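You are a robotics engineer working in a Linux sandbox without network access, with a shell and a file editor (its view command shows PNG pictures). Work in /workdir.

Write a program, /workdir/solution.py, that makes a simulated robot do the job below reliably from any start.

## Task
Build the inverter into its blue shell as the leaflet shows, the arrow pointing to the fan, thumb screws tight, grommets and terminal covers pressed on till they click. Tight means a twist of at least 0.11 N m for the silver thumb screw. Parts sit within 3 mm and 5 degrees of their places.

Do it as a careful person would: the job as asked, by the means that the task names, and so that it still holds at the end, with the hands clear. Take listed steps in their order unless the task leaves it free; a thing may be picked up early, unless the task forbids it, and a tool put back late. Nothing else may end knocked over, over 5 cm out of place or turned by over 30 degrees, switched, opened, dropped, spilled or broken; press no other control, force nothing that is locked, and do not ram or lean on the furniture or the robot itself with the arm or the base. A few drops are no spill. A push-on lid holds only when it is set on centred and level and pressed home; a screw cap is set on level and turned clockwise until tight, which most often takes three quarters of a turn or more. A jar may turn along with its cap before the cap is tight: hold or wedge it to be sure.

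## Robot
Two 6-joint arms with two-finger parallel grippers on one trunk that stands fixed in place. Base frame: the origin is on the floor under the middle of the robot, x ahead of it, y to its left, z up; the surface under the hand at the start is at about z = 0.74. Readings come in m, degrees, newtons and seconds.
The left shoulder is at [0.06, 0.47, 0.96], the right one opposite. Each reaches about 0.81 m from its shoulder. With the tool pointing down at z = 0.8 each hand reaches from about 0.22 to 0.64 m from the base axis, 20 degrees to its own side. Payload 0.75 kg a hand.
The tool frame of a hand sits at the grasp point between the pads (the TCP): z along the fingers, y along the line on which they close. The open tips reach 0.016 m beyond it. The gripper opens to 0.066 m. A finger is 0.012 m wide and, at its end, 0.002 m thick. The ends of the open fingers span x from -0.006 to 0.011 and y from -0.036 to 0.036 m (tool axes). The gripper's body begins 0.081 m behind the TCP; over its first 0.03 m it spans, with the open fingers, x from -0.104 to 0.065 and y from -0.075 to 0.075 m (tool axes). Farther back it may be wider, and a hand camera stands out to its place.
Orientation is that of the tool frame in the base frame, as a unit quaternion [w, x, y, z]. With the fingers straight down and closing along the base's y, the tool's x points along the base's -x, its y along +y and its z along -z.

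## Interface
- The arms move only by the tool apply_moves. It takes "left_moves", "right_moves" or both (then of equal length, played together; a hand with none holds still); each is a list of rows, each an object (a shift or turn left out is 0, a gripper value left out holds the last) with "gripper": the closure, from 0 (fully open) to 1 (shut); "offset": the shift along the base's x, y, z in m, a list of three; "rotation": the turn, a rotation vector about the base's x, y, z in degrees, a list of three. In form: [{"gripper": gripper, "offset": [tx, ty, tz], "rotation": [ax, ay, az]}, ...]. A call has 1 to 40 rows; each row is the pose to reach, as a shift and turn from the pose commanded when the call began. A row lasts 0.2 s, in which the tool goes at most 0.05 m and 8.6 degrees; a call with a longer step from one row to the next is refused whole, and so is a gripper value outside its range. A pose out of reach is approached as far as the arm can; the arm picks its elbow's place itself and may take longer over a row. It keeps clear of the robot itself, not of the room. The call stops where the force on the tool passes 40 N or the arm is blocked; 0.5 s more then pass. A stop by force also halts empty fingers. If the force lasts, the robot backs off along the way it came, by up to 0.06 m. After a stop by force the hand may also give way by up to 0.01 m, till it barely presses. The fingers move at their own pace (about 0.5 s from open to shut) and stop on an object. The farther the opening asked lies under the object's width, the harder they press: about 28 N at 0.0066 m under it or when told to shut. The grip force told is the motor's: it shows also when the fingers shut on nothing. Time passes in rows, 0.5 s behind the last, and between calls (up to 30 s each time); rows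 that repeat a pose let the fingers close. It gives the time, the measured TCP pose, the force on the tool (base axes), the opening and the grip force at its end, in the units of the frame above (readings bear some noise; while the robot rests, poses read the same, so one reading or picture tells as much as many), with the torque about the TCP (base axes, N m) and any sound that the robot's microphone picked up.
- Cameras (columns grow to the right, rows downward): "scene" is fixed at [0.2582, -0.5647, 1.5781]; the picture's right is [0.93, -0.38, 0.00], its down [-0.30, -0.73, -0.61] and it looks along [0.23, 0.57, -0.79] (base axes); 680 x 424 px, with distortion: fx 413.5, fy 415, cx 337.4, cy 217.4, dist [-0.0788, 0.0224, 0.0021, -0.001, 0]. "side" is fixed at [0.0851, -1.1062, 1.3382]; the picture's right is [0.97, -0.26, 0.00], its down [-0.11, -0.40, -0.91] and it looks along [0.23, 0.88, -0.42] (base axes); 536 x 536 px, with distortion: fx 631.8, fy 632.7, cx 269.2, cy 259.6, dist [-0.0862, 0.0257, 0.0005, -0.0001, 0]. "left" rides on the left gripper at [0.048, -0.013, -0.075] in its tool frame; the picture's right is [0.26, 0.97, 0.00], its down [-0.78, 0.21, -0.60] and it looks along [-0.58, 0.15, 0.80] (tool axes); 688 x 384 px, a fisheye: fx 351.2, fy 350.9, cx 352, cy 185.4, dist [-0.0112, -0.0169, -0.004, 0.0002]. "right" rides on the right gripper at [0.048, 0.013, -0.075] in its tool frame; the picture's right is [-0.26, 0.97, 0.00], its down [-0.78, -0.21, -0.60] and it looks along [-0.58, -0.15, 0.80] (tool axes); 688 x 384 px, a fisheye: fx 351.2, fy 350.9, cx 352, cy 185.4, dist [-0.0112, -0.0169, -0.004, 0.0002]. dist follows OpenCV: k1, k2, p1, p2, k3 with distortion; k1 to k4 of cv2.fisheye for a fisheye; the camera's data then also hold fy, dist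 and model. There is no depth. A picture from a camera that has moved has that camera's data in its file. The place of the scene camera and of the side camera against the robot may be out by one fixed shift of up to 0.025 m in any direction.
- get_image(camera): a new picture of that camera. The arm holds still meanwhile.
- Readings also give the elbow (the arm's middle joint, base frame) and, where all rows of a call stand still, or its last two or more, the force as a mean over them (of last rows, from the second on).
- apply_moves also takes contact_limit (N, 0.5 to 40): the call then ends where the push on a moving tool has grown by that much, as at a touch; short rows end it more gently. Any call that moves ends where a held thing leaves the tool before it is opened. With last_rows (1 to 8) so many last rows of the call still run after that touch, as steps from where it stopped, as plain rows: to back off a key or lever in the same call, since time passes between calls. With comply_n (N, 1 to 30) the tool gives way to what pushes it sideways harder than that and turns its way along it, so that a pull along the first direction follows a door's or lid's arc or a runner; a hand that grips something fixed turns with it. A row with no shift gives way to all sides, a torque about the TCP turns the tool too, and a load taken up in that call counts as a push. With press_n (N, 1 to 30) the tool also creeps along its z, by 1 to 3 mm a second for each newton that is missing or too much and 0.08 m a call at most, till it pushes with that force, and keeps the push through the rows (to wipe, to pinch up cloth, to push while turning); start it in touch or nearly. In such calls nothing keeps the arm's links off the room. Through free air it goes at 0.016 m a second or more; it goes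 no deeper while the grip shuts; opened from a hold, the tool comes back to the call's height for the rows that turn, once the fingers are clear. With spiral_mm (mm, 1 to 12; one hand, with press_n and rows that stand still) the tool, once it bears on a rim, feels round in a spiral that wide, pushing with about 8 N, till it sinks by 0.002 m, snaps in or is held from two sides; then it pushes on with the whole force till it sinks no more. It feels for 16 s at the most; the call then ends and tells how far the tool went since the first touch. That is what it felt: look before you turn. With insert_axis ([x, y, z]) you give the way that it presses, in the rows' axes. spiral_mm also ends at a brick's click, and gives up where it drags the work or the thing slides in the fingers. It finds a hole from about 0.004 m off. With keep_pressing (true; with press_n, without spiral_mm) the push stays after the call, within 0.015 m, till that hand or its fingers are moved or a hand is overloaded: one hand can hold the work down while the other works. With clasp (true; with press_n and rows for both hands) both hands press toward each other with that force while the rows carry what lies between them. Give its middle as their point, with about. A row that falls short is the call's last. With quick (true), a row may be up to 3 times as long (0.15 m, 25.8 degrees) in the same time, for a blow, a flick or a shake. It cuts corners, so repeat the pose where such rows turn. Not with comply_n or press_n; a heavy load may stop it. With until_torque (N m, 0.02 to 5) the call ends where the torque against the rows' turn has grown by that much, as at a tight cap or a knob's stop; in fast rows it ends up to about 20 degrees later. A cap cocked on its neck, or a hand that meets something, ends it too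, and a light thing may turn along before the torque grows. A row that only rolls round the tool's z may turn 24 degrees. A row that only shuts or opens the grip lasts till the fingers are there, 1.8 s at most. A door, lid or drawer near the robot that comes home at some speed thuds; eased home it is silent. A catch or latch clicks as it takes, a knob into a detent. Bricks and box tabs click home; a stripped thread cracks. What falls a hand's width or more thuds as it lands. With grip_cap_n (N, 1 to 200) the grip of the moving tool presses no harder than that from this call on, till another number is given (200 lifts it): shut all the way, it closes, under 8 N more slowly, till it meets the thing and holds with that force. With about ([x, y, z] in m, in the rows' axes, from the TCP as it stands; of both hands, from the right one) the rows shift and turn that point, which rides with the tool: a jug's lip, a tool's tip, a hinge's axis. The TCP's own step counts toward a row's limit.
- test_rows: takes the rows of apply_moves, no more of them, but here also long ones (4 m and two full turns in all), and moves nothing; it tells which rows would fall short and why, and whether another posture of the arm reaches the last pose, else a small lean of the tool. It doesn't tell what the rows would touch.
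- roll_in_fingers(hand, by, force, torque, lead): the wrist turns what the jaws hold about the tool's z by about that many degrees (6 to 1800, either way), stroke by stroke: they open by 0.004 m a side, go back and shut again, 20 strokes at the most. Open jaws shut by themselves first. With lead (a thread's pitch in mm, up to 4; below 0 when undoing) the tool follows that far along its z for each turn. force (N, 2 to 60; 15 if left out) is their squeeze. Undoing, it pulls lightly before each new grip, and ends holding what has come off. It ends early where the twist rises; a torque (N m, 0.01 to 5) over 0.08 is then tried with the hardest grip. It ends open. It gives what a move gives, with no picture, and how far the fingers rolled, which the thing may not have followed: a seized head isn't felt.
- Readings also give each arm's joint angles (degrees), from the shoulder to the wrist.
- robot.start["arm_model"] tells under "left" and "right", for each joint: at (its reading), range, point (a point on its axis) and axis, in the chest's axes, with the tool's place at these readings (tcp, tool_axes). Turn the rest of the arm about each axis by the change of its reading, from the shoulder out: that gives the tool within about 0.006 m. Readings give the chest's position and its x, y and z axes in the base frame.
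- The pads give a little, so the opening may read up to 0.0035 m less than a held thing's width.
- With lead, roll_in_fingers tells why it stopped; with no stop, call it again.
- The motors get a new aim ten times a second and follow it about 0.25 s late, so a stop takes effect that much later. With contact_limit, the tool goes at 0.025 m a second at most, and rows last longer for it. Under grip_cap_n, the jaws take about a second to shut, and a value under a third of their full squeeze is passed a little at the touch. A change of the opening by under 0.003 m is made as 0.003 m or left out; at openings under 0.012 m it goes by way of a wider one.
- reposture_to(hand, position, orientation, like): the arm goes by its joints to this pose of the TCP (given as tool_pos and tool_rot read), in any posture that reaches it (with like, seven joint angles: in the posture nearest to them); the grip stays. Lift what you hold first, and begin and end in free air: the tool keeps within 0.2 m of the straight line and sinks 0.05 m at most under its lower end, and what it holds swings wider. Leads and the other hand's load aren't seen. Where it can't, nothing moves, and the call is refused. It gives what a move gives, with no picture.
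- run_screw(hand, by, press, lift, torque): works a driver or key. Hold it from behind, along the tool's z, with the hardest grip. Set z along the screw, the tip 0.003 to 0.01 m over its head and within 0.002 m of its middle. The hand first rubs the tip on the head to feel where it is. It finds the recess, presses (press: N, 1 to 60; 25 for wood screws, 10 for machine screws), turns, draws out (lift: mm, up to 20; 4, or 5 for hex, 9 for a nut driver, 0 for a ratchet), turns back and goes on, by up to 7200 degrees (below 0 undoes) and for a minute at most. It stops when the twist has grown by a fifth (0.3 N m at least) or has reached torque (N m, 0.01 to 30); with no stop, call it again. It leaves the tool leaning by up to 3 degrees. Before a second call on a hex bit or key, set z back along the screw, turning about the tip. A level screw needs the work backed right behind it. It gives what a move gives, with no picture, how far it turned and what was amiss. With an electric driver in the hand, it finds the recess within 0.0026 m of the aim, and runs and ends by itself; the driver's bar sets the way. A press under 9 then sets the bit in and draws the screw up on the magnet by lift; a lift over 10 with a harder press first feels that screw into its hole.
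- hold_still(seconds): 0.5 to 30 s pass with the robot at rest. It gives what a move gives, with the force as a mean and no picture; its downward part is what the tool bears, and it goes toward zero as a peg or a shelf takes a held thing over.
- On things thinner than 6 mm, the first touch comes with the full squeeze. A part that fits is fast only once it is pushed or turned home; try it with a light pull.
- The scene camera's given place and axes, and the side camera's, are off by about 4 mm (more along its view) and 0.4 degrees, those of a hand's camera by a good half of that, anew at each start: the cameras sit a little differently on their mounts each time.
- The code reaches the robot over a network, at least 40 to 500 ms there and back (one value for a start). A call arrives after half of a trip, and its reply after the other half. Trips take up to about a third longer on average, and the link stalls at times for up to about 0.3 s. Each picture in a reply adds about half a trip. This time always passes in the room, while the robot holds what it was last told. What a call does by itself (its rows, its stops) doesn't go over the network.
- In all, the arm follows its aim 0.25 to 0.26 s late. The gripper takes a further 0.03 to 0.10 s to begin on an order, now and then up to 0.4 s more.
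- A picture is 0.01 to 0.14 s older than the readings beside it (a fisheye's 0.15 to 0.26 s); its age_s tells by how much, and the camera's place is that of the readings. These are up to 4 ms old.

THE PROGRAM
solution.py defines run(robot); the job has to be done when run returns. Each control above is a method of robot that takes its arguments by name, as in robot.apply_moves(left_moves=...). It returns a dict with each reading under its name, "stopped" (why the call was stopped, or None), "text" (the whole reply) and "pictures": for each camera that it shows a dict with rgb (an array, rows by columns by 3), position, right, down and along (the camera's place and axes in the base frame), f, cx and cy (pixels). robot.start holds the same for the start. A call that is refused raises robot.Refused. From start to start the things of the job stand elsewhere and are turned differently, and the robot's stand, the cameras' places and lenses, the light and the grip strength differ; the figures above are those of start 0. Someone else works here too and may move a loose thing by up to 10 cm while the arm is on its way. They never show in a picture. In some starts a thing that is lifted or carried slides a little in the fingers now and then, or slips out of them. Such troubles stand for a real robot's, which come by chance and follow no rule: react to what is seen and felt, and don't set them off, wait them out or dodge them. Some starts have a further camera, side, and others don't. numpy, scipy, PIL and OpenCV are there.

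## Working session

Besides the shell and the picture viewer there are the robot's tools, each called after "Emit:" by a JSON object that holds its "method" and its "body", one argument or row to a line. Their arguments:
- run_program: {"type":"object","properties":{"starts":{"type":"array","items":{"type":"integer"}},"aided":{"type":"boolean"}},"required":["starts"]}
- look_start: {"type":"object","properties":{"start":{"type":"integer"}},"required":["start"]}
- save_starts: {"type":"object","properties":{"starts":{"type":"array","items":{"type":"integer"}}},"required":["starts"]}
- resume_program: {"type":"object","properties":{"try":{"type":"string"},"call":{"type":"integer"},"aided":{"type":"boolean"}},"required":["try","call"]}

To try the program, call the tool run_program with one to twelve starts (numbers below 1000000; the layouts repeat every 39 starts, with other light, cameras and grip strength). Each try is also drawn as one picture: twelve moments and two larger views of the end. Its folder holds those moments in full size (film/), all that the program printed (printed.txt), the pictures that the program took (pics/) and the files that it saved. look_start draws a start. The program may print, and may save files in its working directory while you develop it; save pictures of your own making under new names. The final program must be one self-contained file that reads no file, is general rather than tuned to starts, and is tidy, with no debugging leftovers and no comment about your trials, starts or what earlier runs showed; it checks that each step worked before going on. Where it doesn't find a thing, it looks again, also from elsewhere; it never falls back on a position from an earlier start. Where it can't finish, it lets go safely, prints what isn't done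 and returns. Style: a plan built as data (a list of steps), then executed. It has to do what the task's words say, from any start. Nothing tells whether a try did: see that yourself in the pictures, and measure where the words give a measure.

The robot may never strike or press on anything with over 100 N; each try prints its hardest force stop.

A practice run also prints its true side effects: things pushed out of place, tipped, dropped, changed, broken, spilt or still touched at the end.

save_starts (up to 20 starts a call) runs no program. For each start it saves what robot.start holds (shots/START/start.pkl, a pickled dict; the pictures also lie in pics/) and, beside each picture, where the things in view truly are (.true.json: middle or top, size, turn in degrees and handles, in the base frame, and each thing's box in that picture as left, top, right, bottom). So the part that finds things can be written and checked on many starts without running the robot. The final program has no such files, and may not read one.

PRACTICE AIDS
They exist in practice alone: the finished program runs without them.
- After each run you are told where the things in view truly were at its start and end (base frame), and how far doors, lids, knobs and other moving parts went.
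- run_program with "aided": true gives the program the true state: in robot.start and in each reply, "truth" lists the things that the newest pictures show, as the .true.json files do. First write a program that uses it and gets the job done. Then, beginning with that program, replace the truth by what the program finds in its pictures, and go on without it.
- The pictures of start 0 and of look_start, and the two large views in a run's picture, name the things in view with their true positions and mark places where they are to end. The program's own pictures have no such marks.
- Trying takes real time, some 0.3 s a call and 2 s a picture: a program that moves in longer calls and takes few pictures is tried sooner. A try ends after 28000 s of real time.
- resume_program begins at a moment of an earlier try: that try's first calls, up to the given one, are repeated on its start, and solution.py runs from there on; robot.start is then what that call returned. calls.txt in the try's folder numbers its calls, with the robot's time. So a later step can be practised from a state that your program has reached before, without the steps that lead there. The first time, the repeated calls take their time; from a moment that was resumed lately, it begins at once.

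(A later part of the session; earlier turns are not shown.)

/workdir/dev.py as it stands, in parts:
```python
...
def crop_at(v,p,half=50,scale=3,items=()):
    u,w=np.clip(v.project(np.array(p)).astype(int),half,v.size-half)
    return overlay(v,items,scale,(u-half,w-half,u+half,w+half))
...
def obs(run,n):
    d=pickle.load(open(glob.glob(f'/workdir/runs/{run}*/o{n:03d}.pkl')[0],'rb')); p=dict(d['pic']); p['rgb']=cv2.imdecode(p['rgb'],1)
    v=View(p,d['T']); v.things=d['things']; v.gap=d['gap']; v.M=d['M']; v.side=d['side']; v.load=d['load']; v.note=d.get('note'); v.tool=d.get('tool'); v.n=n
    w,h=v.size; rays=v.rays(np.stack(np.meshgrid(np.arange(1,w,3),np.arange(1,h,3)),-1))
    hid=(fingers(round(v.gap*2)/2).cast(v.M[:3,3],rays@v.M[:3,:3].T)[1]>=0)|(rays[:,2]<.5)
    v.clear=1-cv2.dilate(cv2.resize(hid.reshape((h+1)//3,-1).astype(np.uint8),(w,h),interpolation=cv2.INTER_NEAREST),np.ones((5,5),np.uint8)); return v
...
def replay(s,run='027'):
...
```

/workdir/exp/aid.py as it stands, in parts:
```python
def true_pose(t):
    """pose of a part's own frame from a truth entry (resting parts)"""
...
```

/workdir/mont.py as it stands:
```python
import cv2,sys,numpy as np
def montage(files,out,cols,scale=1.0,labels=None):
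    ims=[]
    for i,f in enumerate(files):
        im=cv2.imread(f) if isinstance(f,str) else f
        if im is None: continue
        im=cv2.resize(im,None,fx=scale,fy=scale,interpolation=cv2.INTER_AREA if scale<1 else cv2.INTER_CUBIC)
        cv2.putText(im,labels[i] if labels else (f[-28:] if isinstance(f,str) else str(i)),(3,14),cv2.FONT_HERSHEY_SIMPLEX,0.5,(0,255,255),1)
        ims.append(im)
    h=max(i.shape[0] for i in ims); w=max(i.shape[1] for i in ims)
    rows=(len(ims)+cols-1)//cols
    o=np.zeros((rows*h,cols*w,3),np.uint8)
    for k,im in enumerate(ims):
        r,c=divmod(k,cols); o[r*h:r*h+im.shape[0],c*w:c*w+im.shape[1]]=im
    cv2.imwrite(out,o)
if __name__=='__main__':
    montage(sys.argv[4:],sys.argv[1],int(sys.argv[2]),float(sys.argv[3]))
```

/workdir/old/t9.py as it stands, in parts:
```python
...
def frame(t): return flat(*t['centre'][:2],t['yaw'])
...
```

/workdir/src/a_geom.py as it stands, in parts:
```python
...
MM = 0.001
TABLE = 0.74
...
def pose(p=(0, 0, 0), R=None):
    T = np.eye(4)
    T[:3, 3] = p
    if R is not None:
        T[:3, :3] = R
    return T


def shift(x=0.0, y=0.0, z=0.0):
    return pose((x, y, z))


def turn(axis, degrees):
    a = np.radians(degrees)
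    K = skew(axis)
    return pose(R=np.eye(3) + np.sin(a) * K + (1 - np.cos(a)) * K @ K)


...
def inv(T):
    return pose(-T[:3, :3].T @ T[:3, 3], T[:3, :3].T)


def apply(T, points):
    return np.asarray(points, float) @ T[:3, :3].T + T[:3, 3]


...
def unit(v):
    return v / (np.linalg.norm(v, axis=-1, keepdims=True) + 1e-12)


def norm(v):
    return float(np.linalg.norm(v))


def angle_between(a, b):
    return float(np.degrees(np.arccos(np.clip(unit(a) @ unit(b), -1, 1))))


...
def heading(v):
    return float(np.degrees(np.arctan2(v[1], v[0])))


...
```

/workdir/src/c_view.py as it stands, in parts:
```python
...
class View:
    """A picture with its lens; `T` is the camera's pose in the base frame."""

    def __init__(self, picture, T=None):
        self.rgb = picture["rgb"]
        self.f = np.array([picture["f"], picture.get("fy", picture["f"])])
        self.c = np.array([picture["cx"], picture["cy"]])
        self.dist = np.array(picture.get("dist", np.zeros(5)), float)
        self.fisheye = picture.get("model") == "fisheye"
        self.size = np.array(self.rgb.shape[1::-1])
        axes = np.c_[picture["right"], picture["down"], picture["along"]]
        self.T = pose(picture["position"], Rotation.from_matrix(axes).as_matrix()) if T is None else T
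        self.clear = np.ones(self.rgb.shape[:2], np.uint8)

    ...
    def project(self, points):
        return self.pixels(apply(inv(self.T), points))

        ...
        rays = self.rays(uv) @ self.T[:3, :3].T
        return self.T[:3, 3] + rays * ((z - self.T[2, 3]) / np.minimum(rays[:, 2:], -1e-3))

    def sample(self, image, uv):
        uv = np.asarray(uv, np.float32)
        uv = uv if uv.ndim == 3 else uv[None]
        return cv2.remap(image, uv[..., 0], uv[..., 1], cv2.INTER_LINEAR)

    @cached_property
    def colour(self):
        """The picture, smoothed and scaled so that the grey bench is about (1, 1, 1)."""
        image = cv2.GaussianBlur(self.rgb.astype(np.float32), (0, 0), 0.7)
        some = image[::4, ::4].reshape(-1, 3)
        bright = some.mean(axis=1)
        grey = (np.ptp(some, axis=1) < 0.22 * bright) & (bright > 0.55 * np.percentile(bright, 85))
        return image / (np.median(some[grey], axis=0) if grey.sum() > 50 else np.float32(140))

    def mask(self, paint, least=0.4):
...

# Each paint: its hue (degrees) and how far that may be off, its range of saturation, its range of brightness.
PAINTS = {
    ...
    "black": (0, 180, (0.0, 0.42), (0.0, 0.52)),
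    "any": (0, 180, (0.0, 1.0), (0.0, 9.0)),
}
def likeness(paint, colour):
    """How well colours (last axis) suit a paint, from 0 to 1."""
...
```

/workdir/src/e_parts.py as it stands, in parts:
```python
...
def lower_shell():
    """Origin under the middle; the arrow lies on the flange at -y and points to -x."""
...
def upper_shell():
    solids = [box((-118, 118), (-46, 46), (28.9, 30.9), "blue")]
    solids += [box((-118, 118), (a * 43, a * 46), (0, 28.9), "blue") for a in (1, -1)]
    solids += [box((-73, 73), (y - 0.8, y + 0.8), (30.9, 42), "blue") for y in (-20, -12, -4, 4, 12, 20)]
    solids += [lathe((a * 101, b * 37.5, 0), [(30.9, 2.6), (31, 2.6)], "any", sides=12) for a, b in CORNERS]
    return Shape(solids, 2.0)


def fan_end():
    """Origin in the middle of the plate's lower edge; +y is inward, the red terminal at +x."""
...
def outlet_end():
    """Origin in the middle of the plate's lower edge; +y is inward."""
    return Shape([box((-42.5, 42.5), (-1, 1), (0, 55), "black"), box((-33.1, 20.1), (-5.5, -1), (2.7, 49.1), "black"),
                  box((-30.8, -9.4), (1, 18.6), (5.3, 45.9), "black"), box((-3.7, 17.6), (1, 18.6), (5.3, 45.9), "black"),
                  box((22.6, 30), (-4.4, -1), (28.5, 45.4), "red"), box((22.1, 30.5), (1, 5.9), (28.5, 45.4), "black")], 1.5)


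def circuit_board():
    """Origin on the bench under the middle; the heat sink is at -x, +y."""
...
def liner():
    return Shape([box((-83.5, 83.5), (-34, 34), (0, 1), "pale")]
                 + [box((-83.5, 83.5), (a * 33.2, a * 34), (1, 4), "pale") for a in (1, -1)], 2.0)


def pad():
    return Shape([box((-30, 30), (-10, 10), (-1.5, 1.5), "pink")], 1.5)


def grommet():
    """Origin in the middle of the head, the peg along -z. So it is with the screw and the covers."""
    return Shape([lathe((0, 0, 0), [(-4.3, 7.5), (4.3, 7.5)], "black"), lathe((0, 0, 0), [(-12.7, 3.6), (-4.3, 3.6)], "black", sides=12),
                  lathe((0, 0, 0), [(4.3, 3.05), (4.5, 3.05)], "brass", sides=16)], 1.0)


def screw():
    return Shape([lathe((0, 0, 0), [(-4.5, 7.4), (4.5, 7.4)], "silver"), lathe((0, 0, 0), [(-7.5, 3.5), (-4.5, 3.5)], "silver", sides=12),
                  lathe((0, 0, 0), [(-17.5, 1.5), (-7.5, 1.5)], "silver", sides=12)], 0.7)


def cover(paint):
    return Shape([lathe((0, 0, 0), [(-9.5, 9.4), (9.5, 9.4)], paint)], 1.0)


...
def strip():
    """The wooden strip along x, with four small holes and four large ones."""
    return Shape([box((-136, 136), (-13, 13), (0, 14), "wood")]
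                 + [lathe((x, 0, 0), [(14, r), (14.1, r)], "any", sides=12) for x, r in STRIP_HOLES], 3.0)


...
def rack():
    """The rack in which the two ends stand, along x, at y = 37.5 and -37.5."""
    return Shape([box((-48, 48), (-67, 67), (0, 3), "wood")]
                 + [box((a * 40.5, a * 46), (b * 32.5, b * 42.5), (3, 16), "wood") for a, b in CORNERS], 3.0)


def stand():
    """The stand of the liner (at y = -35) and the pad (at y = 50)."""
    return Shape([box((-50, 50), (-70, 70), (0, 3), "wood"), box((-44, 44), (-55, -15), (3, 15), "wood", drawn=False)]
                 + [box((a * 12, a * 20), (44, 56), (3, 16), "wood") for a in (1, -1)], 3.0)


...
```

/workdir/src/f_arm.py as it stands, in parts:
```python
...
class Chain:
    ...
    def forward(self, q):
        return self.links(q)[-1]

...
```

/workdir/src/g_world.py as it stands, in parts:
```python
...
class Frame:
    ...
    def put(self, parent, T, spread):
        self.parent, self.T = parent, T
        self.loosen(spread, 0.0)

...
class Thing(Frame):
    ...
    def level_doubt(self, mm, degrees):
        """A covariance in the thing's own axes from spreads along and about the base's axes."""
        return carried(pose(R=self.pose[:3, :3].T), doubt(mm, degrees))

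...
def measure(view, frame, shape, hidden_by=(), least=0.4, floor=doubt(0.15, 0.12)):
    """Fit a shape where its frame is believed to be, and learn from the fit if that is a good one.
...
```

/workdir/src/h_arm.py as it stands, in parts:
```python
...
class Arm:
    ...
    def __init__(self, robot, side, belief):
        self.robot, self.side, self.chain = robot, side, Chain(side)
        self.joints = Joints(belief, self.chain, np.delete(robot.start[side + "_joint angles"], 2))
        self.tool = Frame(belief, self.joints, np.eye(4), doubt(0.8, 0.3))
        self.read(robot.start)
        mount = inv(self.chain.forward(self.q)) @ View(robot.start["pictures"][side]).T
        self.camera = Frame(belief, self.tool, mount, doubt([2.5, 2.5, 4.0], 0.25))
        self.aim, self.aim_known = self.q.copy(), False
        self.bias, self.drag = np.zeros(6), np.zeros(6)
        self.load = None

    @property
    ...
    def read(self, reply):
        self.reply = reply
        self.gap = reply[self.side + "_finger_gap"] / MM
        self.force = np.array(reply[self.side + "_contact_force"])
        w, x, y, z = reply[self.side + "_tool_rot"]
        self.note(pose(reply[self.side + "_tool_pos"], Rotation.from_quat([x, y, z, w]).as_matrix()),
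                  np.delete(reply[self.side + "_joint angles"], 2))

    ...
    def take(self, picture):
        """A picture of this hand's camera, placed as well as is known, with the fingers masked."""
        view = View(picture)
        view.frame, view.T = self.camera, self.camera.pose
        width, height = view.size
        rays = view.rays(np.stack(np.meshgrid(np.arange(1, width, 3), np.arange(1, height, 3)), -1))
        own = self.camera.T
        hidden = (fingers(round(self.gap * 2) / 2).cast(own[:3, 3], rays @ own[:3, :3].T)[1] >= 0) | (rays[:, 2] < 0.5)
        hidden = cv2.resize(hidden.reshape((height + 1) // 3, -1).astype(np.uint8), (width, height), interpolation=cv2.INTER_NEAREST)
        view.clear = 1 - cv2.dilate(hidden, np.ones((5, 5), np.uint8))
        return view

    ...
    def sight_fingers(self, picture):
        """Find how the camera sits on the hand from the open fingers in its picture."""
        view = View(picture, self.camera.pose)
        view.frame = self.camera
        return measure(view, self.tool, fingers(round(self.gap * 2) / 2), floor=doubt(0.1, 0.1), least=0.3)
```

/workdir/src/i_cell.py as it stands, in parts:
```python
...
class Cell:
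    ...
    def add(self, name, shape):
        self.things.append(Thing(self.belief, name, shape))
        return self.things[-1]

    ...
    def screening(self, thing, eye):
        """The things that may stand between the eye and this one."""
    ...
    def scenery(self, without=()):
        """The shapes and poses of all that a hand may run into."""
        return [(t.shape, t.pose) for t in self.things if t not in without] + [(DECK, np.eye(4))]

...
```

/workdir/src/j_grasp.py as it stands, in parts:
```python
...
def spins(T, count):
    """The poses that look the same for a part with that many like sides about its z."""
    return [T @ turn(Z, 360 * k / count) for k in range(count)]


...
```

View /workdir/v/a.png

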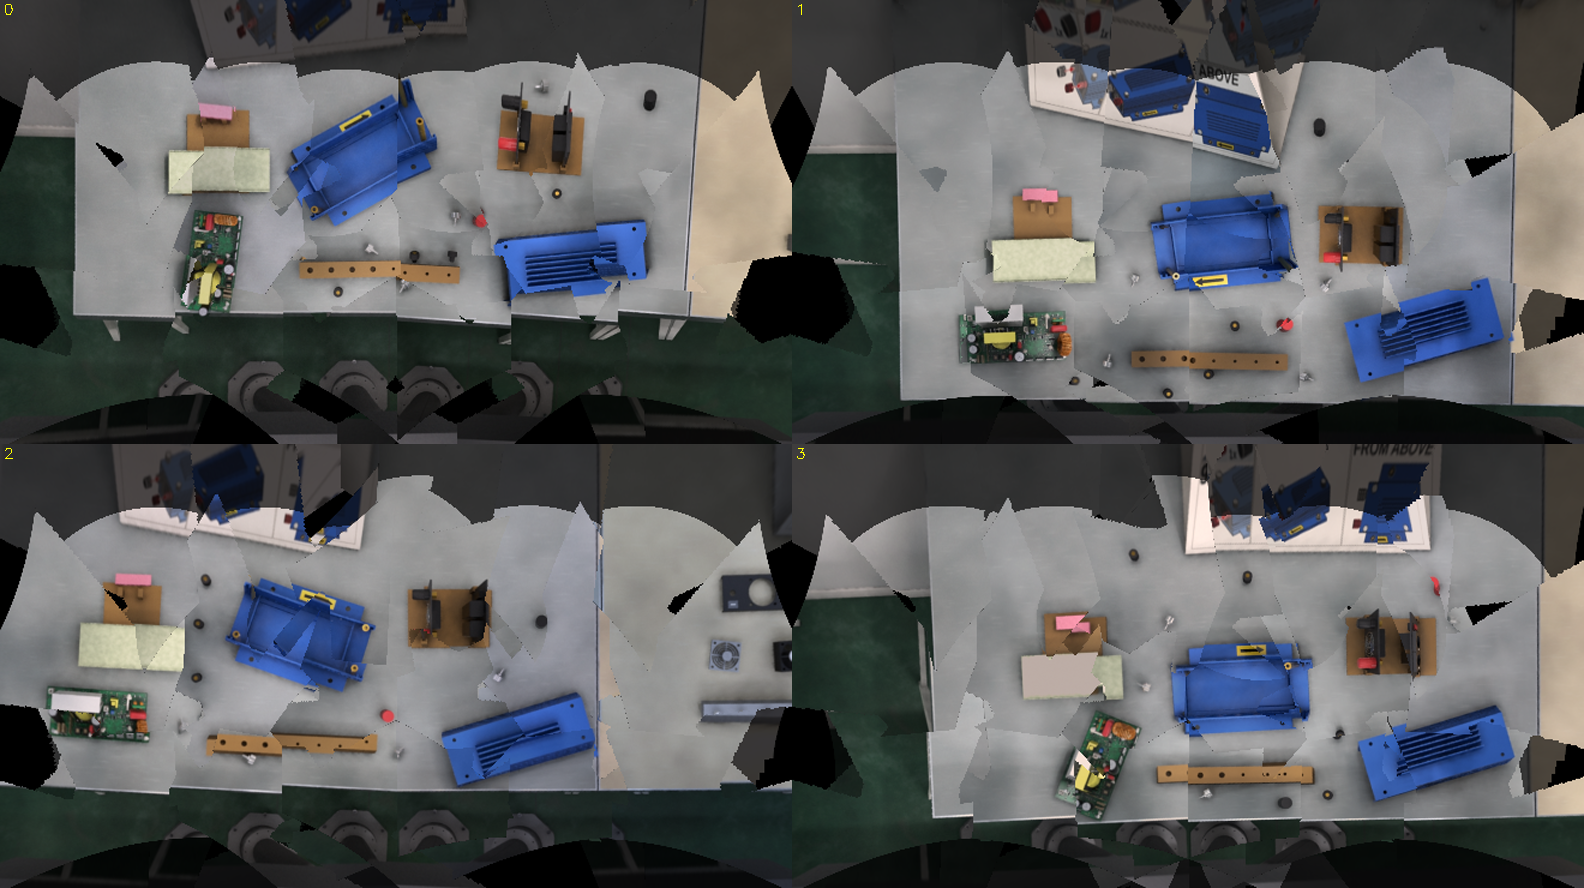

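```bash
cd /workdir && cat > t4.py <<'EOF'
from dev import *
S=[0,1,4,7,10,14,16,17,19,29,30,37]
for s in S:
    cell,V,tr=replay(s); g=lambda k:[t for t in tr if k in t['name']]
    dx,dy=np.array(g('liner')[0]['centre'][:2])-(.475,.295)
    xs,ys=np.meshgrid(np.arange(.26,.58,.01)+dx,np.arange(-.46,.5,.01)+dy); P=np.stack([xs,ys,xs*0+TABLE],-1).reshape(-1,3)
    for t in tr: P=P[np.linalg.norm(P[:,:2]-t['centre'][:2],axis=1)>max(t['size'])/2+.02]
    xs,ys=np.meshgrid(np.arange(.28,.58,.01)+dx,np.arange(-.62,-.53,.01)+dy); Q=np.stack([xs,ys,xs*0+TABLE],-1).reshape(-1,3)
    out=[];side=[]
    for v in V:
        def col(P):
            uv=v.project(P); ok=(v.sample(v.clear,uv)[0]>0)&(np.linalg.norm(P-v.T[:3,3],axis=1)<.36); return v.sample(v.rgb,uv)[0][ok].astype(float)
        c=col(P); m=np.median(c,0) if len(c)>30 else np.full(3,np.nan); out.append([m[1],m[0]/m[1],m[2]/m[1],*(np.percentile(c[:,1],[20,95])/m[1] if len(c)>30 else [np.nan]*2)])
        c=col(Q)
        if len(c)>20: side.append(np.median(c,0)/m)
    o=np.array(out)
    print(s,*[f"G {np.nanmin(a[:,0]):.0f}-{np.nanmax(a[:,0]):.0f} r {np.nanmedian(a[:,1]):.3f}±{np.nanstd(a[:,1]):.3f} b {np.nanmedian(a[:,2]):.3f}±{np.nanstd(a[:,2]):.3f} lo {np.nanmin(a[:,3]):.2f} hi {np.nanmax(a[:,4]):.2f} |" for a in (o[:9],o[9:])],np.nanmedian(side,0))
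EOF
python t4.py 2>&1 | grep -v Warn
```

```text
0 G 128-168 r 0.942±0.024 b 1.019±0.005 lo 0.82 hi 1.48 | G 88-161 r 0.946±0.043 b 1.023±0.014 lo 0.84 hi 1.63 | [1.24 1.12 0.96]
1 G 129-182 r 0.906±0.005 b 1.060±0.029 lo 0.59 hi 1.25 | G 132-179 r 0.923±0.006 b 1.097±0.004 lo 0.89 hi 1.34 | [1.27 1.15 0.98]
4 G 126-179 r 0.940±0.025 b 1.007±0.005 lo 0.80 hi 1.17 | G 134-159 r 0.964±0.006 b 0.985±0.006 lo 0.87 hi 1.14 | [1.13 1.03 0.89]
7 G 136-172 r 0.947±0.013 b 1.102±0.011 lo 0.85 hi 1.34 | G 125-141 r 0.957±0.011 b 0.993±0.005 lo 0.76 hi 1.30 | [1.18 1.07 0.92]
10 G 136-160 r 0.943±0.029 b 1.045±0.006 lo 0.68 hi 1.27 | G 133-169 r 0.913±0.019 b 1.009±0.003 lo 0.76 hi 1.16 | [1.19 1.08 0.95]
14 G 172-213 r 0.932±0.023 b 0.967±0.005 lo 0.86 hi 1.33 | G 147-201 r 0.980±0.009 b 0.954±0.004 lo 0.77 hi 1.27 | [1.49 1.37 1.18]
16 G 123-178 r 0.901±0.013 b 1.048±0.003 lo 0.88 hi 1.38 | G 126-175 r 0.930±0.005 b 0.995±0.006 lo 0.73 hi 1.38 | [1.29 1.17 1.  ]
17 G 144-218 r 0.952±0.029 b 0.995±0.002 lo 0.81 hi 1.44 | G 126-152 r 0.964±0.018 b 0.956±0.003 lo 0.80 hi 1.17 | [1.31 1.17 1.01]
19 G 141-184 r 1.018±0.015 b 0.980±0.004 lo 0.69 hi 1.31 | G 157-182 r 0.955±0.003 b 0.988±0.003 lo 0.91 hi 1.16 | [1.15 1.04 0.89]
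29 G 132-196 r 0.944±0.056 b 1.003±0.007 lo 0.80 hi 1.38 | G 131-180 r 0.949±0.018 b 1.006±0.007 lo 0.53 hi 1.30 | [1.28 1.16 1.  ]
30 G 140-203 r 0.915±0.014 b 1.049±0.005 lo 0.80 hi 1.22 | G 135-185 r 0.949±0.041 b 1.036±0.003 lo 0.81 hi 1.37 | [1.38 1.25 1.08]
37 G 106-160 r 0.988±0.041 b 0.972±0.007 lo 0.79 hi 1.29 | G 172-228 r 0.945±0.007 b 1.026±0.002 lo 0.87 hi 1.08 | [1.2  1.09 0.94]
```

```bash
cd /workdir && cat > t5.py <<'EOF'
from dev import *
S=[0,1,4,7,10,14,16,17,19,29,30,37]; ims=[];lab=[]
for s in S:
    cell,V,tr=replay(s)
    for t in tr:
        if 'screw' not in t['name']: continue
        p=np.array(t['centre']); ring=p+.022*np.array([[0,0,0],[1,0,0],[-1,0,0],[0,1,0],[0,-1,0]])
        good=sorted([v for v in V if v.sample(v.clear,v.project(ring)).all()],key=lambda v:norm(v.T[:3,3]-p)/(v.T[2,3]-TABLE))
        for v in good[:2]:
            ims.append(crop_at(v,p,32,2)); lab.append(f'{s} {angle_between(v.T[:3,3]-p,Z):.0f}')
montage(ims,'v/a.png',12,1,lab)
EOF
python t5.py
```

```text
(no output)
```

View /workdir/v/a.png

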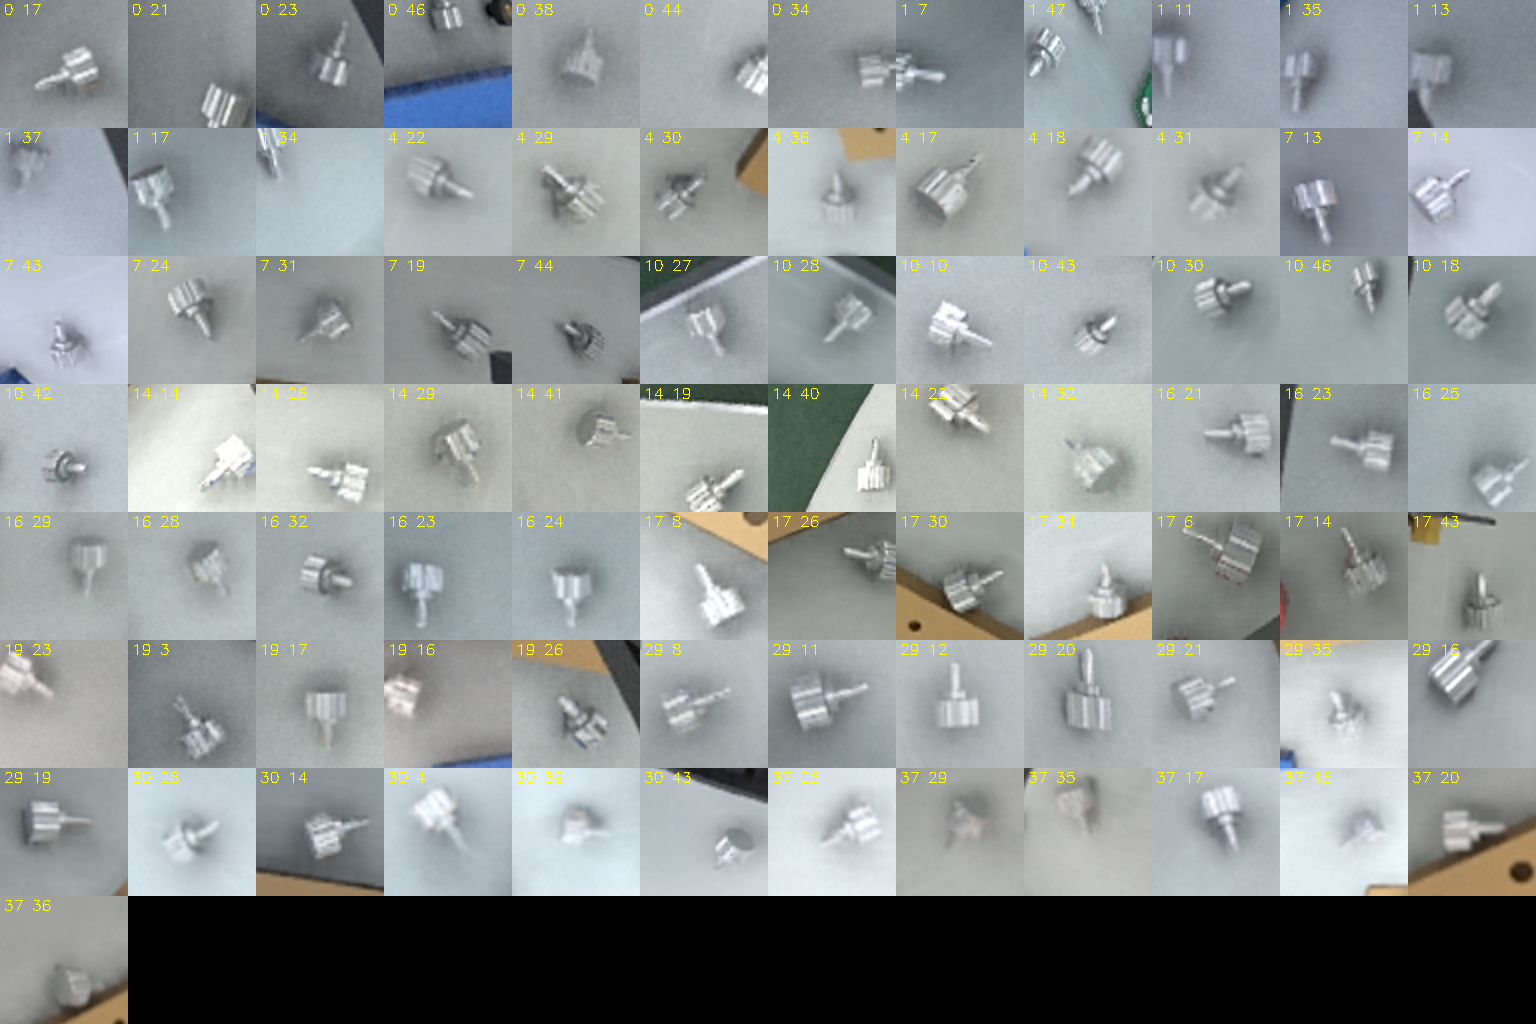

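```bash
cd /workdir && python - <<'EOF'
s=open('src/c_view.py').read()
s=s.replace('''    def __init__(self, picture, T=None):
        self.rgb = picture["rgb"]
''','''    def __init__(self, picture, casts=None):
        self.rgb = picture["rgb"]
        self.some = self.rgb[2::6, 2::6].reshape(-1, 3) + np.float32(1)
        self.casts = [] if casts is None else casts
        if len(self.casts) < 12:
            self.casts.append(unit(self.grey(np.ones(3), 0.22)))
''').replace(".as_matrix()) if T is None else T",".as_matrix())")
a=s.index('    @cached_property\n    def colour'); b=s.index('# Each paint')
s=s[:a]+'''    def grey(self, cast, tolerance):
        """The middle colour of the brighter pixels that are grey under a colour cast."""
        some = self.some / cast
        bright = some.mean(axis=1)
        grey = (np.ptp(some, axis=1) < tolerance * bright) & (bright > max(70, 0.5 * np.percentile(bright, 85)))
        return np.median(some[grey], axis=0) if grey.sum() > 60 else np.full(3, 160.0)

    @cached_property
    def colour(self):
        """The picture, smoothed and scaled so that the grey bench is about (1, 1, 1)."""
        cast = np.median(self.casts, axis=0) * np.sqrt(3)
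        return cv2.GaussianBlur(self.rgb.astype(np.float32), (0, 0), 0.7) / np.float32(cast * self.grey(cast, 0.08).mean())


'''+s[b:]
open('src/c_view.py','w').write(s)
s=open('src/h_arm.py').read()
s=s.replace("view = View(picture)\n","view = View(picture, self.casts)\n").replace("view = View(picture, self.camera.pose)","view = View(picture)").replace("        self.load = None\n","        self.load, self.casts = None, []\n")
open('src/h_arm.py','w').write(s)
s=open('dev.py').read()
s=s.replace("v=View(p,d['T']);","v=View(p); v.T=d['T'];")
open('dev.py','w').write(s)
EOF
cat > t3.py <<'EOF'
from dev import *
ims=[]
for s in (14,7,37,30,1,19):
    cell,V,tr=replay(s)
    xs,ys=np.meshgrid(np.arange(.86,.12,-.004),np.arange(.66,-.66,-.004),indexing='ij')
    P=np.stack([xs,ys,xs*0+TABLE+.005],-1); acc=0; W=1e-9
    for v in V:
        uv=v.project(P); d=np.linalg.norm(P-v.T[:3,3],axis=-1); w=v.sample(v.clear,uv)*((v.T[2,3]-TABLE)/d)**4
        c=v.sample(v.colour,uv); h,sa,va=np.moveaxis(cv2.cvtColor(c,cv2.COLOR_RGB2HSV),-1,0)
        warm=(c[...,0]-c[...,2])/(va+.01)
        acc=acc+w[...,None]*np.stack([(sa<.07)&(va>.55),(warm>.05)&(warm<.17)&(va>1),va>1.3],-1); W=W+w
    ims.append((acc/W[...,None]*255).astype(np.uint8))
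    print(s,[np.median(a.casts,0)*3**.5 for a in cell.arms])
montage(ims,'v/a.png',3,1.6)
EOF
python t3.py
```

```text
14 [array([0.97, 1.04, 1.  ]), array([1.  , 1.02, 0.97])]
7 [array([0.93, 0.98, 1.08]), array([0.98, 1.02, 1.  ])]
37 [array([1.  , 1.01, 0.98]), array([0.98, 1.02, 0.99])]
30 [array([0.93, 1.01, 1.06]), array([0.95, 1.  , 1.04])]
1 [array([0.92, 1.01, 1.07]), array([0.92, 1.  , 1.07])]
19 [array([1.02, 1.  , 0.98]), array([0.98, 1.02, 0.99])]
```

View /workdir/v/a.png

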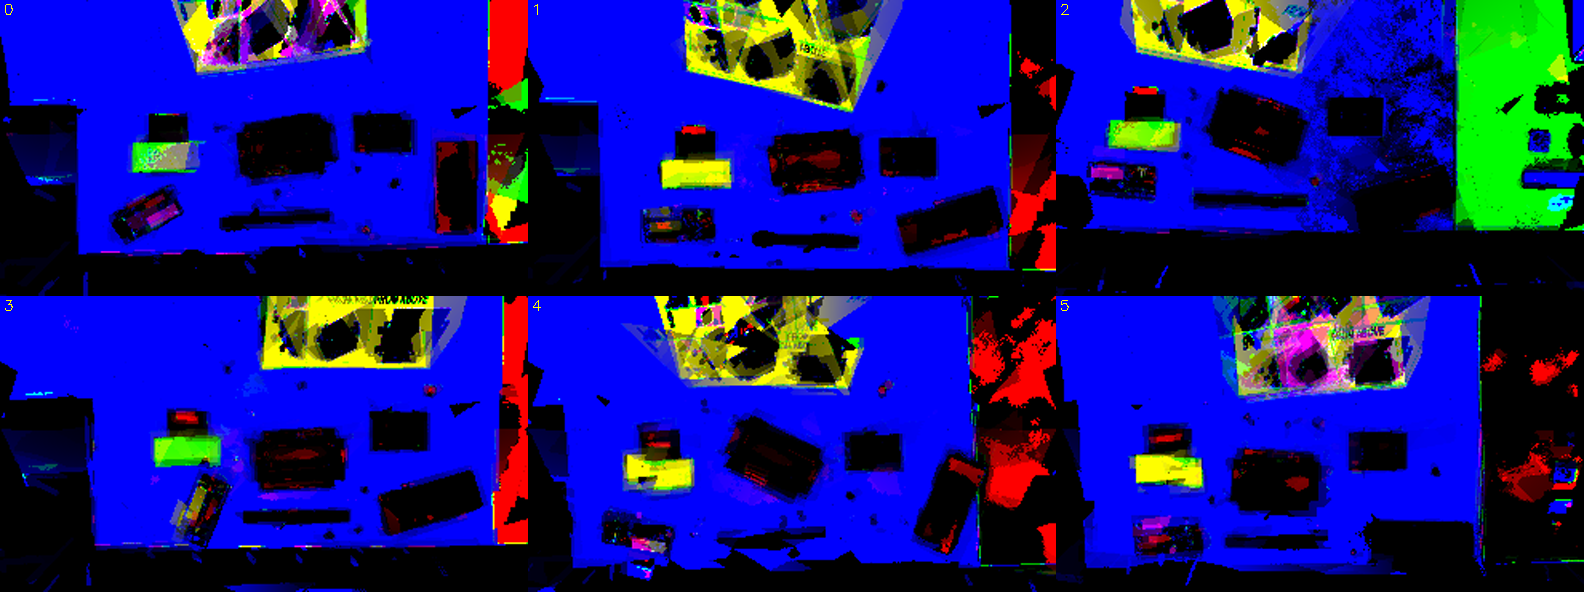

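```bash
cd /workdir && python - <<'EOF'
s=open('src/c_view.py').read()
s=s.replace('''        self.some = self.rgb[2::6, 2::6].reshape(-1, 3) + np.float32(1)
        self.casts = [] if casts is None else casts
        if len(self.casts) < 12:
            self.casts.append(unit(self.grey(np.ones(3), 0.22)))
''','''        self.some = self.rgb[2::6, 2::6].reshape(-1, 3) + np.float32(1)
        self.greys = [] if greys is None else greys
        if len(self.greys) < 12:
            self.greys.append(unit(self.grey(np.array([0.95, 1.0, 1.02]), 0.14)))
''').replace("casts=None","greys=None")
a=s.index('    def grey(self'); b=s.index('# Each paint')
s=s[:a]+'''    def grey(self, cast, tolerance):
        """The colours of the brighter pixels that are grey under a colour cast."""
        some = self.some / cast
        bright = some.mean(axis=1)
        grey = (np.ptp(some, axis=1) < tolerance * bright) & (bright > max(70, 0.5 * np.percentile(bright, 85)))
        return np.vstack([self.some[grey], np.tile(160 * cast, (40, 1))])

    @cached_property
    def colour(self):
        """The picture, smoothed and scaled so that the grey bench is about (1, 1, 1)."""
        cast = np.median(np.vstack(self.greys), axis=0) * np.sqrt(3)
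        return cv2.GaussianBlur(self.rgb.astype(np.float32), (0, 0), 0.7) / np.float32(cast * np.median(self.grey(cast, 0.08) / cast))


'''+s[b:]
s=s.replace('''    """A picture with its lens; `T` is the camera's pose in the base frame."""''','''    """A picture with its lens; `T` is the camera's pose in the base frame. `greys` gathers what grey looks like to that camera."""''')
s=s.replace('''    "any": (0''','''    "bench": (0, 180, (0.0, 0.11), (0.5, 1.45)),
    "paper": (0, 180, (0.0, 0.22), (1.3, 9.0)),
    "any": (0''')
open('src/c_view.py','w').write(s)
s=open('src/h_arm.py').read()
s=s.replace("self.casts","self.greys"); open('src/h_arm.py','w').write(s)
EOF
cat > src/l_find.py <<'EOF'


# ---------------------------------------------------------------- finding things in pictures

Match = namedtuple("Match", "score gain T rest")
TELLING = ("yellow", "red", "copper", "brass")


class Chart:
    """A grid on a level of the base frame, onto which pictures are laid as if seen from above."""

    def __init__(self, centre, half, step):
        self.step = step
        x, y = (c + step * np.arange(-round(h / step), round(h / step) + 1) for c, h in zip(centre, np.ones(2) * half))
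        self.points = np.stack([*np.meshgrid(x, y, indexing="ij"), np.full((len(x), len(y)), centre[2])], -1).astype(np.float32)

    def cells(self, points):
        return (points[..., :2] - self.points[0, 0, :2]) / self.step

    def lay(self, view, hidden=(), rim=3 * MM):
        """A picture's colours on the grid, and what each is worth: less from afar, nothing where a `hidden` shape covers it."""
        eye = view.T[:3, 3]
        uv = view.project(self.points)
        height = eye[2] - self.points[0, 0, 2]
        covered = np.zeros(uv.shape[:2], np.uint8)
        for shape, T in hidden:
            for solid in shape.solids:
                rays = apply(T, solid.corners) - eye
                shadow = self.cells(eye - rays * height / np.minimum(rays[:, 2:], -0.03))
                cv2.fillConvexPoly(covered, cv2.convexHull(shadow[:, ::-1].round().astype(np.int32)), 1)
        covered = cv2.dilate(covered, np.ones((2 * round(rim / self.step) + 1,) * 2))
        worth = view.sample(view.clear, uv) * (1 - covered) * (height ** 2 / ((self.points - eye) ** 2).sum(axis=-1)) ** 2
        return view.sample(view.colour, uv), np.float32(worth)

    def blur(self, image, width):
        return cv2.GaussianBlur(image, (0, 0), width / self.step)

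    def evidence(self, paint, colour, worth):
        """For (1) or against (-1) a paint in each cell. Bare metal shows by its gleam against its own shadow."""
        if paint != "silver":
            return 2 * likeness(paint, colour) - 1
        bright, usable = colour.mean(axis=-1), (worth > 0) * likeness(paint, colour) + np.float32(1e-4)
        around = self.blur(bright * usable, 4 * MM) / self.blur(usable, 4 * MM) + 0.05
        return np.tanh((bright / around - 0.95) / 0.08) * usable

    def share(self, views, paint, hidden=()):
        """How much of each cell has a paint, over all pictures."""
        total = weight = np.float32(0)
        for view in views:
            colour, worth = self.lay(view, hidden)
            if worth.max() > 0.05:
                evidence = self.evidence(paint, colour, worth)
                total = total + worth * (np.abs(evidence) if paint == "silver" else (evidence + 1) / 2)
                weight = weight + worth
        return total / (weight + 0.05) + np.zeros(self.points.shape[:2], np.float32)

    def peaks(self, image, apart, count):
        """The places of the highest values."""
        image, found = image.copy(), []
        for _ in range(count):
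            i, j = np.unravel_index(image.argmax(), image.shape)
            if image[i, j] > 0.05:
                found.append(self.points[i, j].astype(float))
                cv2.circle(image, (int(j), int(i)), round(apart / self.step), 0, -1)
        return found


def match(views, shape, rests, at, hidden=()):
    """The resting pose near a point in which a shape best explains the best few pictures, or None."""
    step = float(np.clip(shape.radius / 18, 0.8 * MM, 5 * MM))
    margin = round((0.45 * shape.radius + 4 * MM) / step)
    chart = Chart(at, 1.25 * shape.radius + margin * step, step)
    inner = (slice(margin, -margin),) * 2
    laid = [(view, *chart.lay(view, hidden, 0)) for view in views if norm(view.T[:3, 3] - at) < 0.45]
    laid = [(view.T[:3, 3], worth, {p: worth * chart.evidence(p, colour, worth) for p in set(shape.paints) - {"", "any"}})
            for view, colour, worth in sorted(laid, key=lambda one: -one[2][inner].sum())[:3]]
    points, best = chart.points[inner], None
    for rest in rests if laid else ():
        for T in spins(np.eye(4), rest.turns):
            T = shift(at[0], at[1], TABLE) @ T @ rest.T
            T[:2, 3] += at[:2] - apply(T, shape.middle)[:2]
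            gain, most = 0, 0
            for eye, worth, evidence in laid:
                solid = shape.cast(apply(inv(T), eye), unit(points.reshape(-1, 3) - eye) @ T[:3, :3])[1]
                paints = shape.paints[solid].reshape(points.shape[:2])
                stencils = {p: np.float32(paints == p) * (3 if p in TELLING and p != shape.paints[0] else 1) for p in evidence}
                own = sum(cv2.matchTemplate(evidence[p], stencils[p], cv2.TM_CCORR) for p in evidence)
                gain = gain + (own + 3 * cv2.dilate(own, np.ones((2 * round(1.6 * MM / step) + 1,) * 2))) / 4
                most = most + cv2.matchTemplate(worth + np.float32(0.05), sum(stencils.values()), cv2.TM_CCORR)
            i, j = np.unravel_index(gain.argmax(), gain.shape)
            if best is None or gain[i, j] * step ** 2 > best.gain:
                best = Match(gain[i, j] / most[i, j], gain[i, j] * step ** 2, shift((i - margin) * step, (j - margin) * step) @ T, rest)
    return best


def search(views, kind, centre, half, hidden=(), count=1, allowed=lambda p: True):
    """The best matches for a kind of thing within an area, the best first."""
    size = kind.shape.radius
    chart = Chart(np.r_[centre[:2], TABLE + apply(kind.rests[0].T, kind.shape.middle)[2]], half, np.clip(size / 8, 1.5 * MM, 6 * MM))
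    share = chart.blur(chart.share(views, kind.shape.paints[0], hidden), size / 3)
    spots = [p for p in chart.peaks(share, 1.2 * size, 3 * count + 8) if allowed(p)][:count + 2]
    found = [match(views, kind.shape, kind.rests, p, hidden) for p in spots]
    return sorted((m for m in found if m), key=lambda m: -m.gain * max(m.score, 0))
EOF
cat >> src/e_parts.py <<'EOF'


# ---------------------------------------------------------------- how things may rest

Rest = namedtuple("Rest", "T turns rise lean", defaults=(0.3, 0.15))  # turns: yaws worth trying; rise, lean: doubt in mm, degrees
Kind = namedtuple("Kind", "name shape rests")


def standing(turns, height=0.0, *more):
    return Rest(shift(z=height * MM), turns, *more)


def tipped(degrees, turns, height, *more):
    return Rest(shift(z=height * MM) @ turn(X, degrees), turns, *more)


LOWER = Kind("lower shell", lower_shell(), [standing(45)])
UPPER = Kind("upper shell", upper_shell(), [standing(45)])
BOARD = Kind("circuit board", circuit_board(), [standing(36)])
LINER = Kind("liner", liner(), [standing(36, 14, 5, 0.5)])
PAD = Kind("thermal pad", pad(), [standing(24, 10, 6, 8), tipped(45, 24, 11, 4, 12), tipped(90, 24, 13, 3, 12)])
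FAN = Kind("fan end", fan_end(), [standing(24, 3, 1, 2)])
OUTLET = Kind("outlet end", outlet_end(), [standing(24, 3, 1, 2)])
GROMMET = Kind("grommet", grommet(), [standing(1, 12.7, 2), tipped(80, 16, 7.5, 1, 15), tipped(180, 1, 4.5)])
SCREW = Kind("thumb screw", screw(), [tipped(90, 24, 7.4, 0.3, 1), tipped(180, 1, 4.5)])
RED_COVER, BLACK_COVER = (Kind(p + " cover", cover(p), [standing(1, 9.5), tipped(90, 12, 9.4)]) for p in ("red", "black"))
STRIP = Kind("strip", strip(), [standing(72)])
RACK = Kind("rack", rack(), [standing(36)])
STAND = Kind("stand", stand(), [standing(36)])
EOF
cat > t6.py <<'EOF'
from dev import *
exec(open('exp/aid.py').read().split('KINDS=')[0])
S=[int(a) for a in sys.argv[1:]] or [0,1,4,7,10,14,16,17,19,29,30,37]
def place(cell,kind,m,mm=10,deg=5):
    t=cell.add(kind.name,kind.shape); t.T=m.T; t.put(None,m.T,t.level_doubt([mm,mm,m.rest.rise],[m.rest.lean,m.rest.lean,deg if m.rest.turns>1 else .1])); return t
def again(cell,V,things):
    for v in V:
        v.arm.read(v.reply); v.q=v.arm.q
        for t in things:
            if norm((apply(t.pose,t.shape.middle)-v.T[:3,3])[:2])<.25: measure(v,t,t.shape,cell.screening(t,v.T[:3,3]))
    for v in V: v.T=v.arm.chain.forward(v.q+v.arm.joints.offset)@v.arm.camera.T
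for s in S:
    t0=time.time(); cell,V,tr=replay(s); out=[]
    def show(key,ms,n=1):
        c=[true_pose(t) for t in tr if key in t['name']]
        def err(m):
            if not c: return f'{m.T[0,3]:.2f},{m.T[1,3]:.2f}/{heading(m.T[:3,0]):.0f}'
            T=min(c,key=lambda T:norm((T-m.T)[:3,3])); ax=2 if key in('screw','grommet','cover') else 0
            return f'{norm((T-m.T)[:2,3])*1e3:.0f}/{angle_between(T[:3,ax],m.T[:3,ax]):.0f}'
        out.append(key[:4]+' '+','.join(f'{m.score:.2f}:{err(m)}' for m in ms[:n])+f'({ms[n].score:.2f})'*(len(ms)>n) if len(ms)>n else key[:4]+' '+','.join(f'{m.score:.2f}:{err(m)}' for m in ms))
    C=Chart((.5,0,TABLE),(.34,.66),.006); g=C.share(V,'bench'); near=cv2.dilate(np.uint8(C.blur(g,.02)>.7),np.ones((27,27)))
    ok=lambda p: near[tuple(C.cells(p).round().astype(int).clip(0,np.array(near.shape)-1))]
    for kind,key in ((LOWER,'lower'),(UPPER,'upper'),(BOARD,'board'),(LINER,'liner'),(STRIP,'strip')):
        ms=search(V,kind,(.42,0),(.24,.62),cell.scenery()[:-1],allowed=ok); show(key,ms); place(cell,kind,ms[0])
    again(cell,V,cell.things); t1=time.time()
    for kind,key in ((FAN,'fan'),(OUTLET,'outlet'),(PAD,'pad')):
        ms=search(V,kind,(.47,0),(.28,.55),cell.scenery()[:-1],allowed=ok); show(key,ms); place(cell,kind,ms[0])
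    for kind,key in ((RACK,'rack'),(STAND,'stand')):
        c=cell.things[5 if kind is RACK else 3].pose[:3,3]
        ms=search(V,kind,c,.08,cell.scenery()[:-1]); show(key,ms); place(cell,kind,ms[0])
    again(cell,V,cell.things[5:])
    for kind,key,n in ((RED_COVER,'red',1),(BLACK_COVER,'cover',1),(GROMMET,'grommet',4),(SCREW,'screw',4)):
        hid=[(t.shape,t.pose) for t in cell.things if t.name!='strip' or kind is SCREW]
        ms=search(V,kind,(.48,0),(.31,.52),hid,n,ok); show(key,ms,n)
        for m in ms[:n]: place(cell,kind,m)
    print(s,' '.join(out),f'{t1-t0:.0f}s {time.time()-t1:.0f}s',flush=True)
EOF
(python t6.py 0 1 4 > v/o1.txt 2>&1 & python t6.py 7 17 37 > v/o2.txt 2>&1; wait; cat v/o1.txt v/o2.txt)
```

```text
Traceback (most recent call last):
  File "/workdir/t6.py", line 24, in <module>
    ms=search(V,kind,(.42,0),(.24,.62),cell.scenery()[:-1],allowed=ok); show(key,ms); place(cell,kind,ms[0])
  File "/workdir/src/l_find.py", line 102, in search
    found = [match(views, kind.shape, kind.rests, p, hidden) for p in spots]
             ~~~~~^^^^^^^^^^^^^^^^^^^^^^^^^^^^^^^^^^^^^^^^^^
  File "/workdir/src/l_find.py", line 87, in match
    own = sum(cv2.matchTemplate(evidence[p], stencils[p], cv2.TM_CCORR) for p in evidence)
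  File "/workdir/src/l_find.py", line 87, in <genexpr>
    own = sum(cv2.matchTemplate(evidence[p], stencils[p], cv2.TM_CCORR) for p in evidence)
              ~~~~~~~~~~~~~~~~~^^^^^^^^^^^^^^^^^^^^^^^^^^^^^^^^^^^^^^^^
cv2.error: OpenCV(4.12.0) /io/opencv/modules/imgproc/src/templmatch.cpp:1168: error: (-215:Assertion failed) (depth == CV_8U || depth == CV_32F) && type == _templ.type() && _img.dims() <= 2 in function 'matchTemplate'

Traceback (most recent call last):
  File "/workdir/t6.py", line 24, in <module>
    ms=search(V,kind,(.42,0),(.24,.62),cell.scenery()[:-1],allowed=ok); show(key,ms); place(cell,kind,ms[0])
  File "/workdir/src/l_find.py", line 102, in search
    found = [match(views, kind.shape, kind.rests, p, hidden) for p in spots]
             ~~~~~^^^^^^^^^^^^^^^^^^^^^^^^^^^^^^^^^^^^^^^^^^
  File "/workdir/src/l_find.py", line 87, in match
    own = sum(cv2.matchTemplate(evidence[p], stencils[p], cv2.TM_CCORR) for p in evidence)
  File "/workdir/src/l_find.py", line 87, in <genexpr>
    own = sum(cv2.matchTemplate(evidence[p], stencils[p], cv2.TM_CCORR) for p in evidence)
              ~~~~~~~~~~~~~~~~~^^^^^^^^^^^^^^^^^^^^^^^^^^^^^^^^^^^^^^^^
cv2.error: OpenCV(4.12.0) /io/opencv/modules/imgproc/src/templmatch.cpp:1168: error: (-215:Assertion failed) (depth == CV_8U || depth == CV_32F) && type == _templ.type() && _img.dims() <= 2 in function 'matchTemplate'
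```

```bash
cd /workdir && sed -i 's|{p: worth \* chart.evidence(p, colour, worth) for|{p: np.float32(worth * chart.evidence(p, colour, worth)) for|' src/l_find.py && (python t6.py 0 1 4 > v/o1.txt 2>&1 & python t6.py 7 17 37 > v/o2.txt 2>&1; wait; cat v/o1.txt v/o2.txt)
```

```text
Traceback (most recent call last):
  File "/workdir/t6.py", line 30, in <module>
    ms=search(V,kind,c,.08,cell.scenery()[:-1]); show(key,ms); place(cell,kind,ms[0])
                                                                               ~~^^^
IndexError: list index out of range
Traceback (most recent call last):
  File "/workdir/t6.py", line 30, in <module>
    ms=search(V,kind,c,.08,cell.scenery()[:-1]); show(key,ms); place(cell,kind,ms[0])
                                                                               ~~^^^
IndexError: list index out of range
```

```bash
cd /workdir && sed -i 's|ms=search(V,kind,c,.08,cell.scenery()\[:-1\]); show(key,ms); place(cell,kind,ms\[0\])|ms=search(V,kind,c,.08,cell.scenery()[:-1]); show(key,ms); ms and place(cell,kind,ms[0])|' t6.py && (python t6.py 0 1  > v/o1.txt 2>&1 & python t6.py 7 17 > v/o2.txt 2>&1; wait; cat v/o1.txt v/o2.txt)
```

```text
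0 lowe 0.59:5/3(0.26) uppe 0.70:10/174(0.22) boar 0.12:289/115(-0.01) line 0.84:14/180(0.49) stri 0.58:0.31,0.01/95(0.33) fan 0.55:791/30(0.50) outl 0.78:366/90(0.84) pad 0.90:5/180(0.19) rack  stan 0.75:0.51,0.29/-90(0.44) red 0.50:0.47,-0.11/0(0.42) cove 0.91:539/90(0.85) grom 0.91:127/180,0.88:285/80,0.87:60/180,0.85:178/80(0.85) scre 0.48:422/165,0.27:4/4,0.11:478/180,0.10:240/156(0.09) 18s 6s
1 lowe 0.69:16/2(0.32) uppe 0.75:18/176(0.27) boar 0.17:380/77(0.05) line 0.67:14/180(0.48) stri 0.45:0.25,0.05/100(0.11) fan 0.63:6/0(0.31) outl 0.52:3/0(0.46) pad 0.69:6/3(0.21) rack 0.68:0.47,-0.19/0(-0.18) stan 0.74:0.45,0.35/-90(0.31) red 0.55:0.63,-0.22/0(0.14) cove 0.87:218/90(0.87) grom 0.87:147/180,0.86:137/80,0.82:226/80,0.83:226/80(0.81) scre 0.48:358/136,0.49:347/106,0.48:363/119,0.41:347/121(0.37) 17s 8s
7 lowe 0.65:1/3(0.32) uppe 0.82:3/179(0.14) boar 0.14:273/158(-0.16) line 0.84:12/180(0.50) stri 0.56:0.26,-0.04/-90(0.62) fan 0.53:805/30(0.22) outl 0.81:847/120(0.71) pad 0.83:7/179(0.32) rack  stan 0.77:0.45,0.25/90(0.42) red 0.50:0.32,-0.16/0(0.27) cove 0.89:764/90(0.89) grom 0.83:37/180,0.82:66/180,0.83:431/80,0.82:81/80(0.79) scre 0.46:220/148,0.42:235/133,0.42:250/82,0.45:270/82(0.39) 17s 6s
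17 lowe 0.65:2/1(0.25) uppe 0.79:9/177(0.12) boar 0.05:288/48(-0.44) line 0.85:13/180(0.50) stri 0.65:0.41,0.04/85(0.23) fan 0.70:519/0(0.64) outl 0.88:361/180(0.86) pad 0.73:5/175(0.28) rack  stan 0.68:0.61,0.29/-90(-0.64) red 0.53:0.49,-0.15/0(0.36) cove 0.93:391/90(0.93) grom 0.92:328/180,0.92:180/180,0.92:162/180,0.91:304/180(0.91) scre 0.39:90/46,0.36:6/3,0.42:113/46,0.36:116/132(0.32) 17s 7s
```

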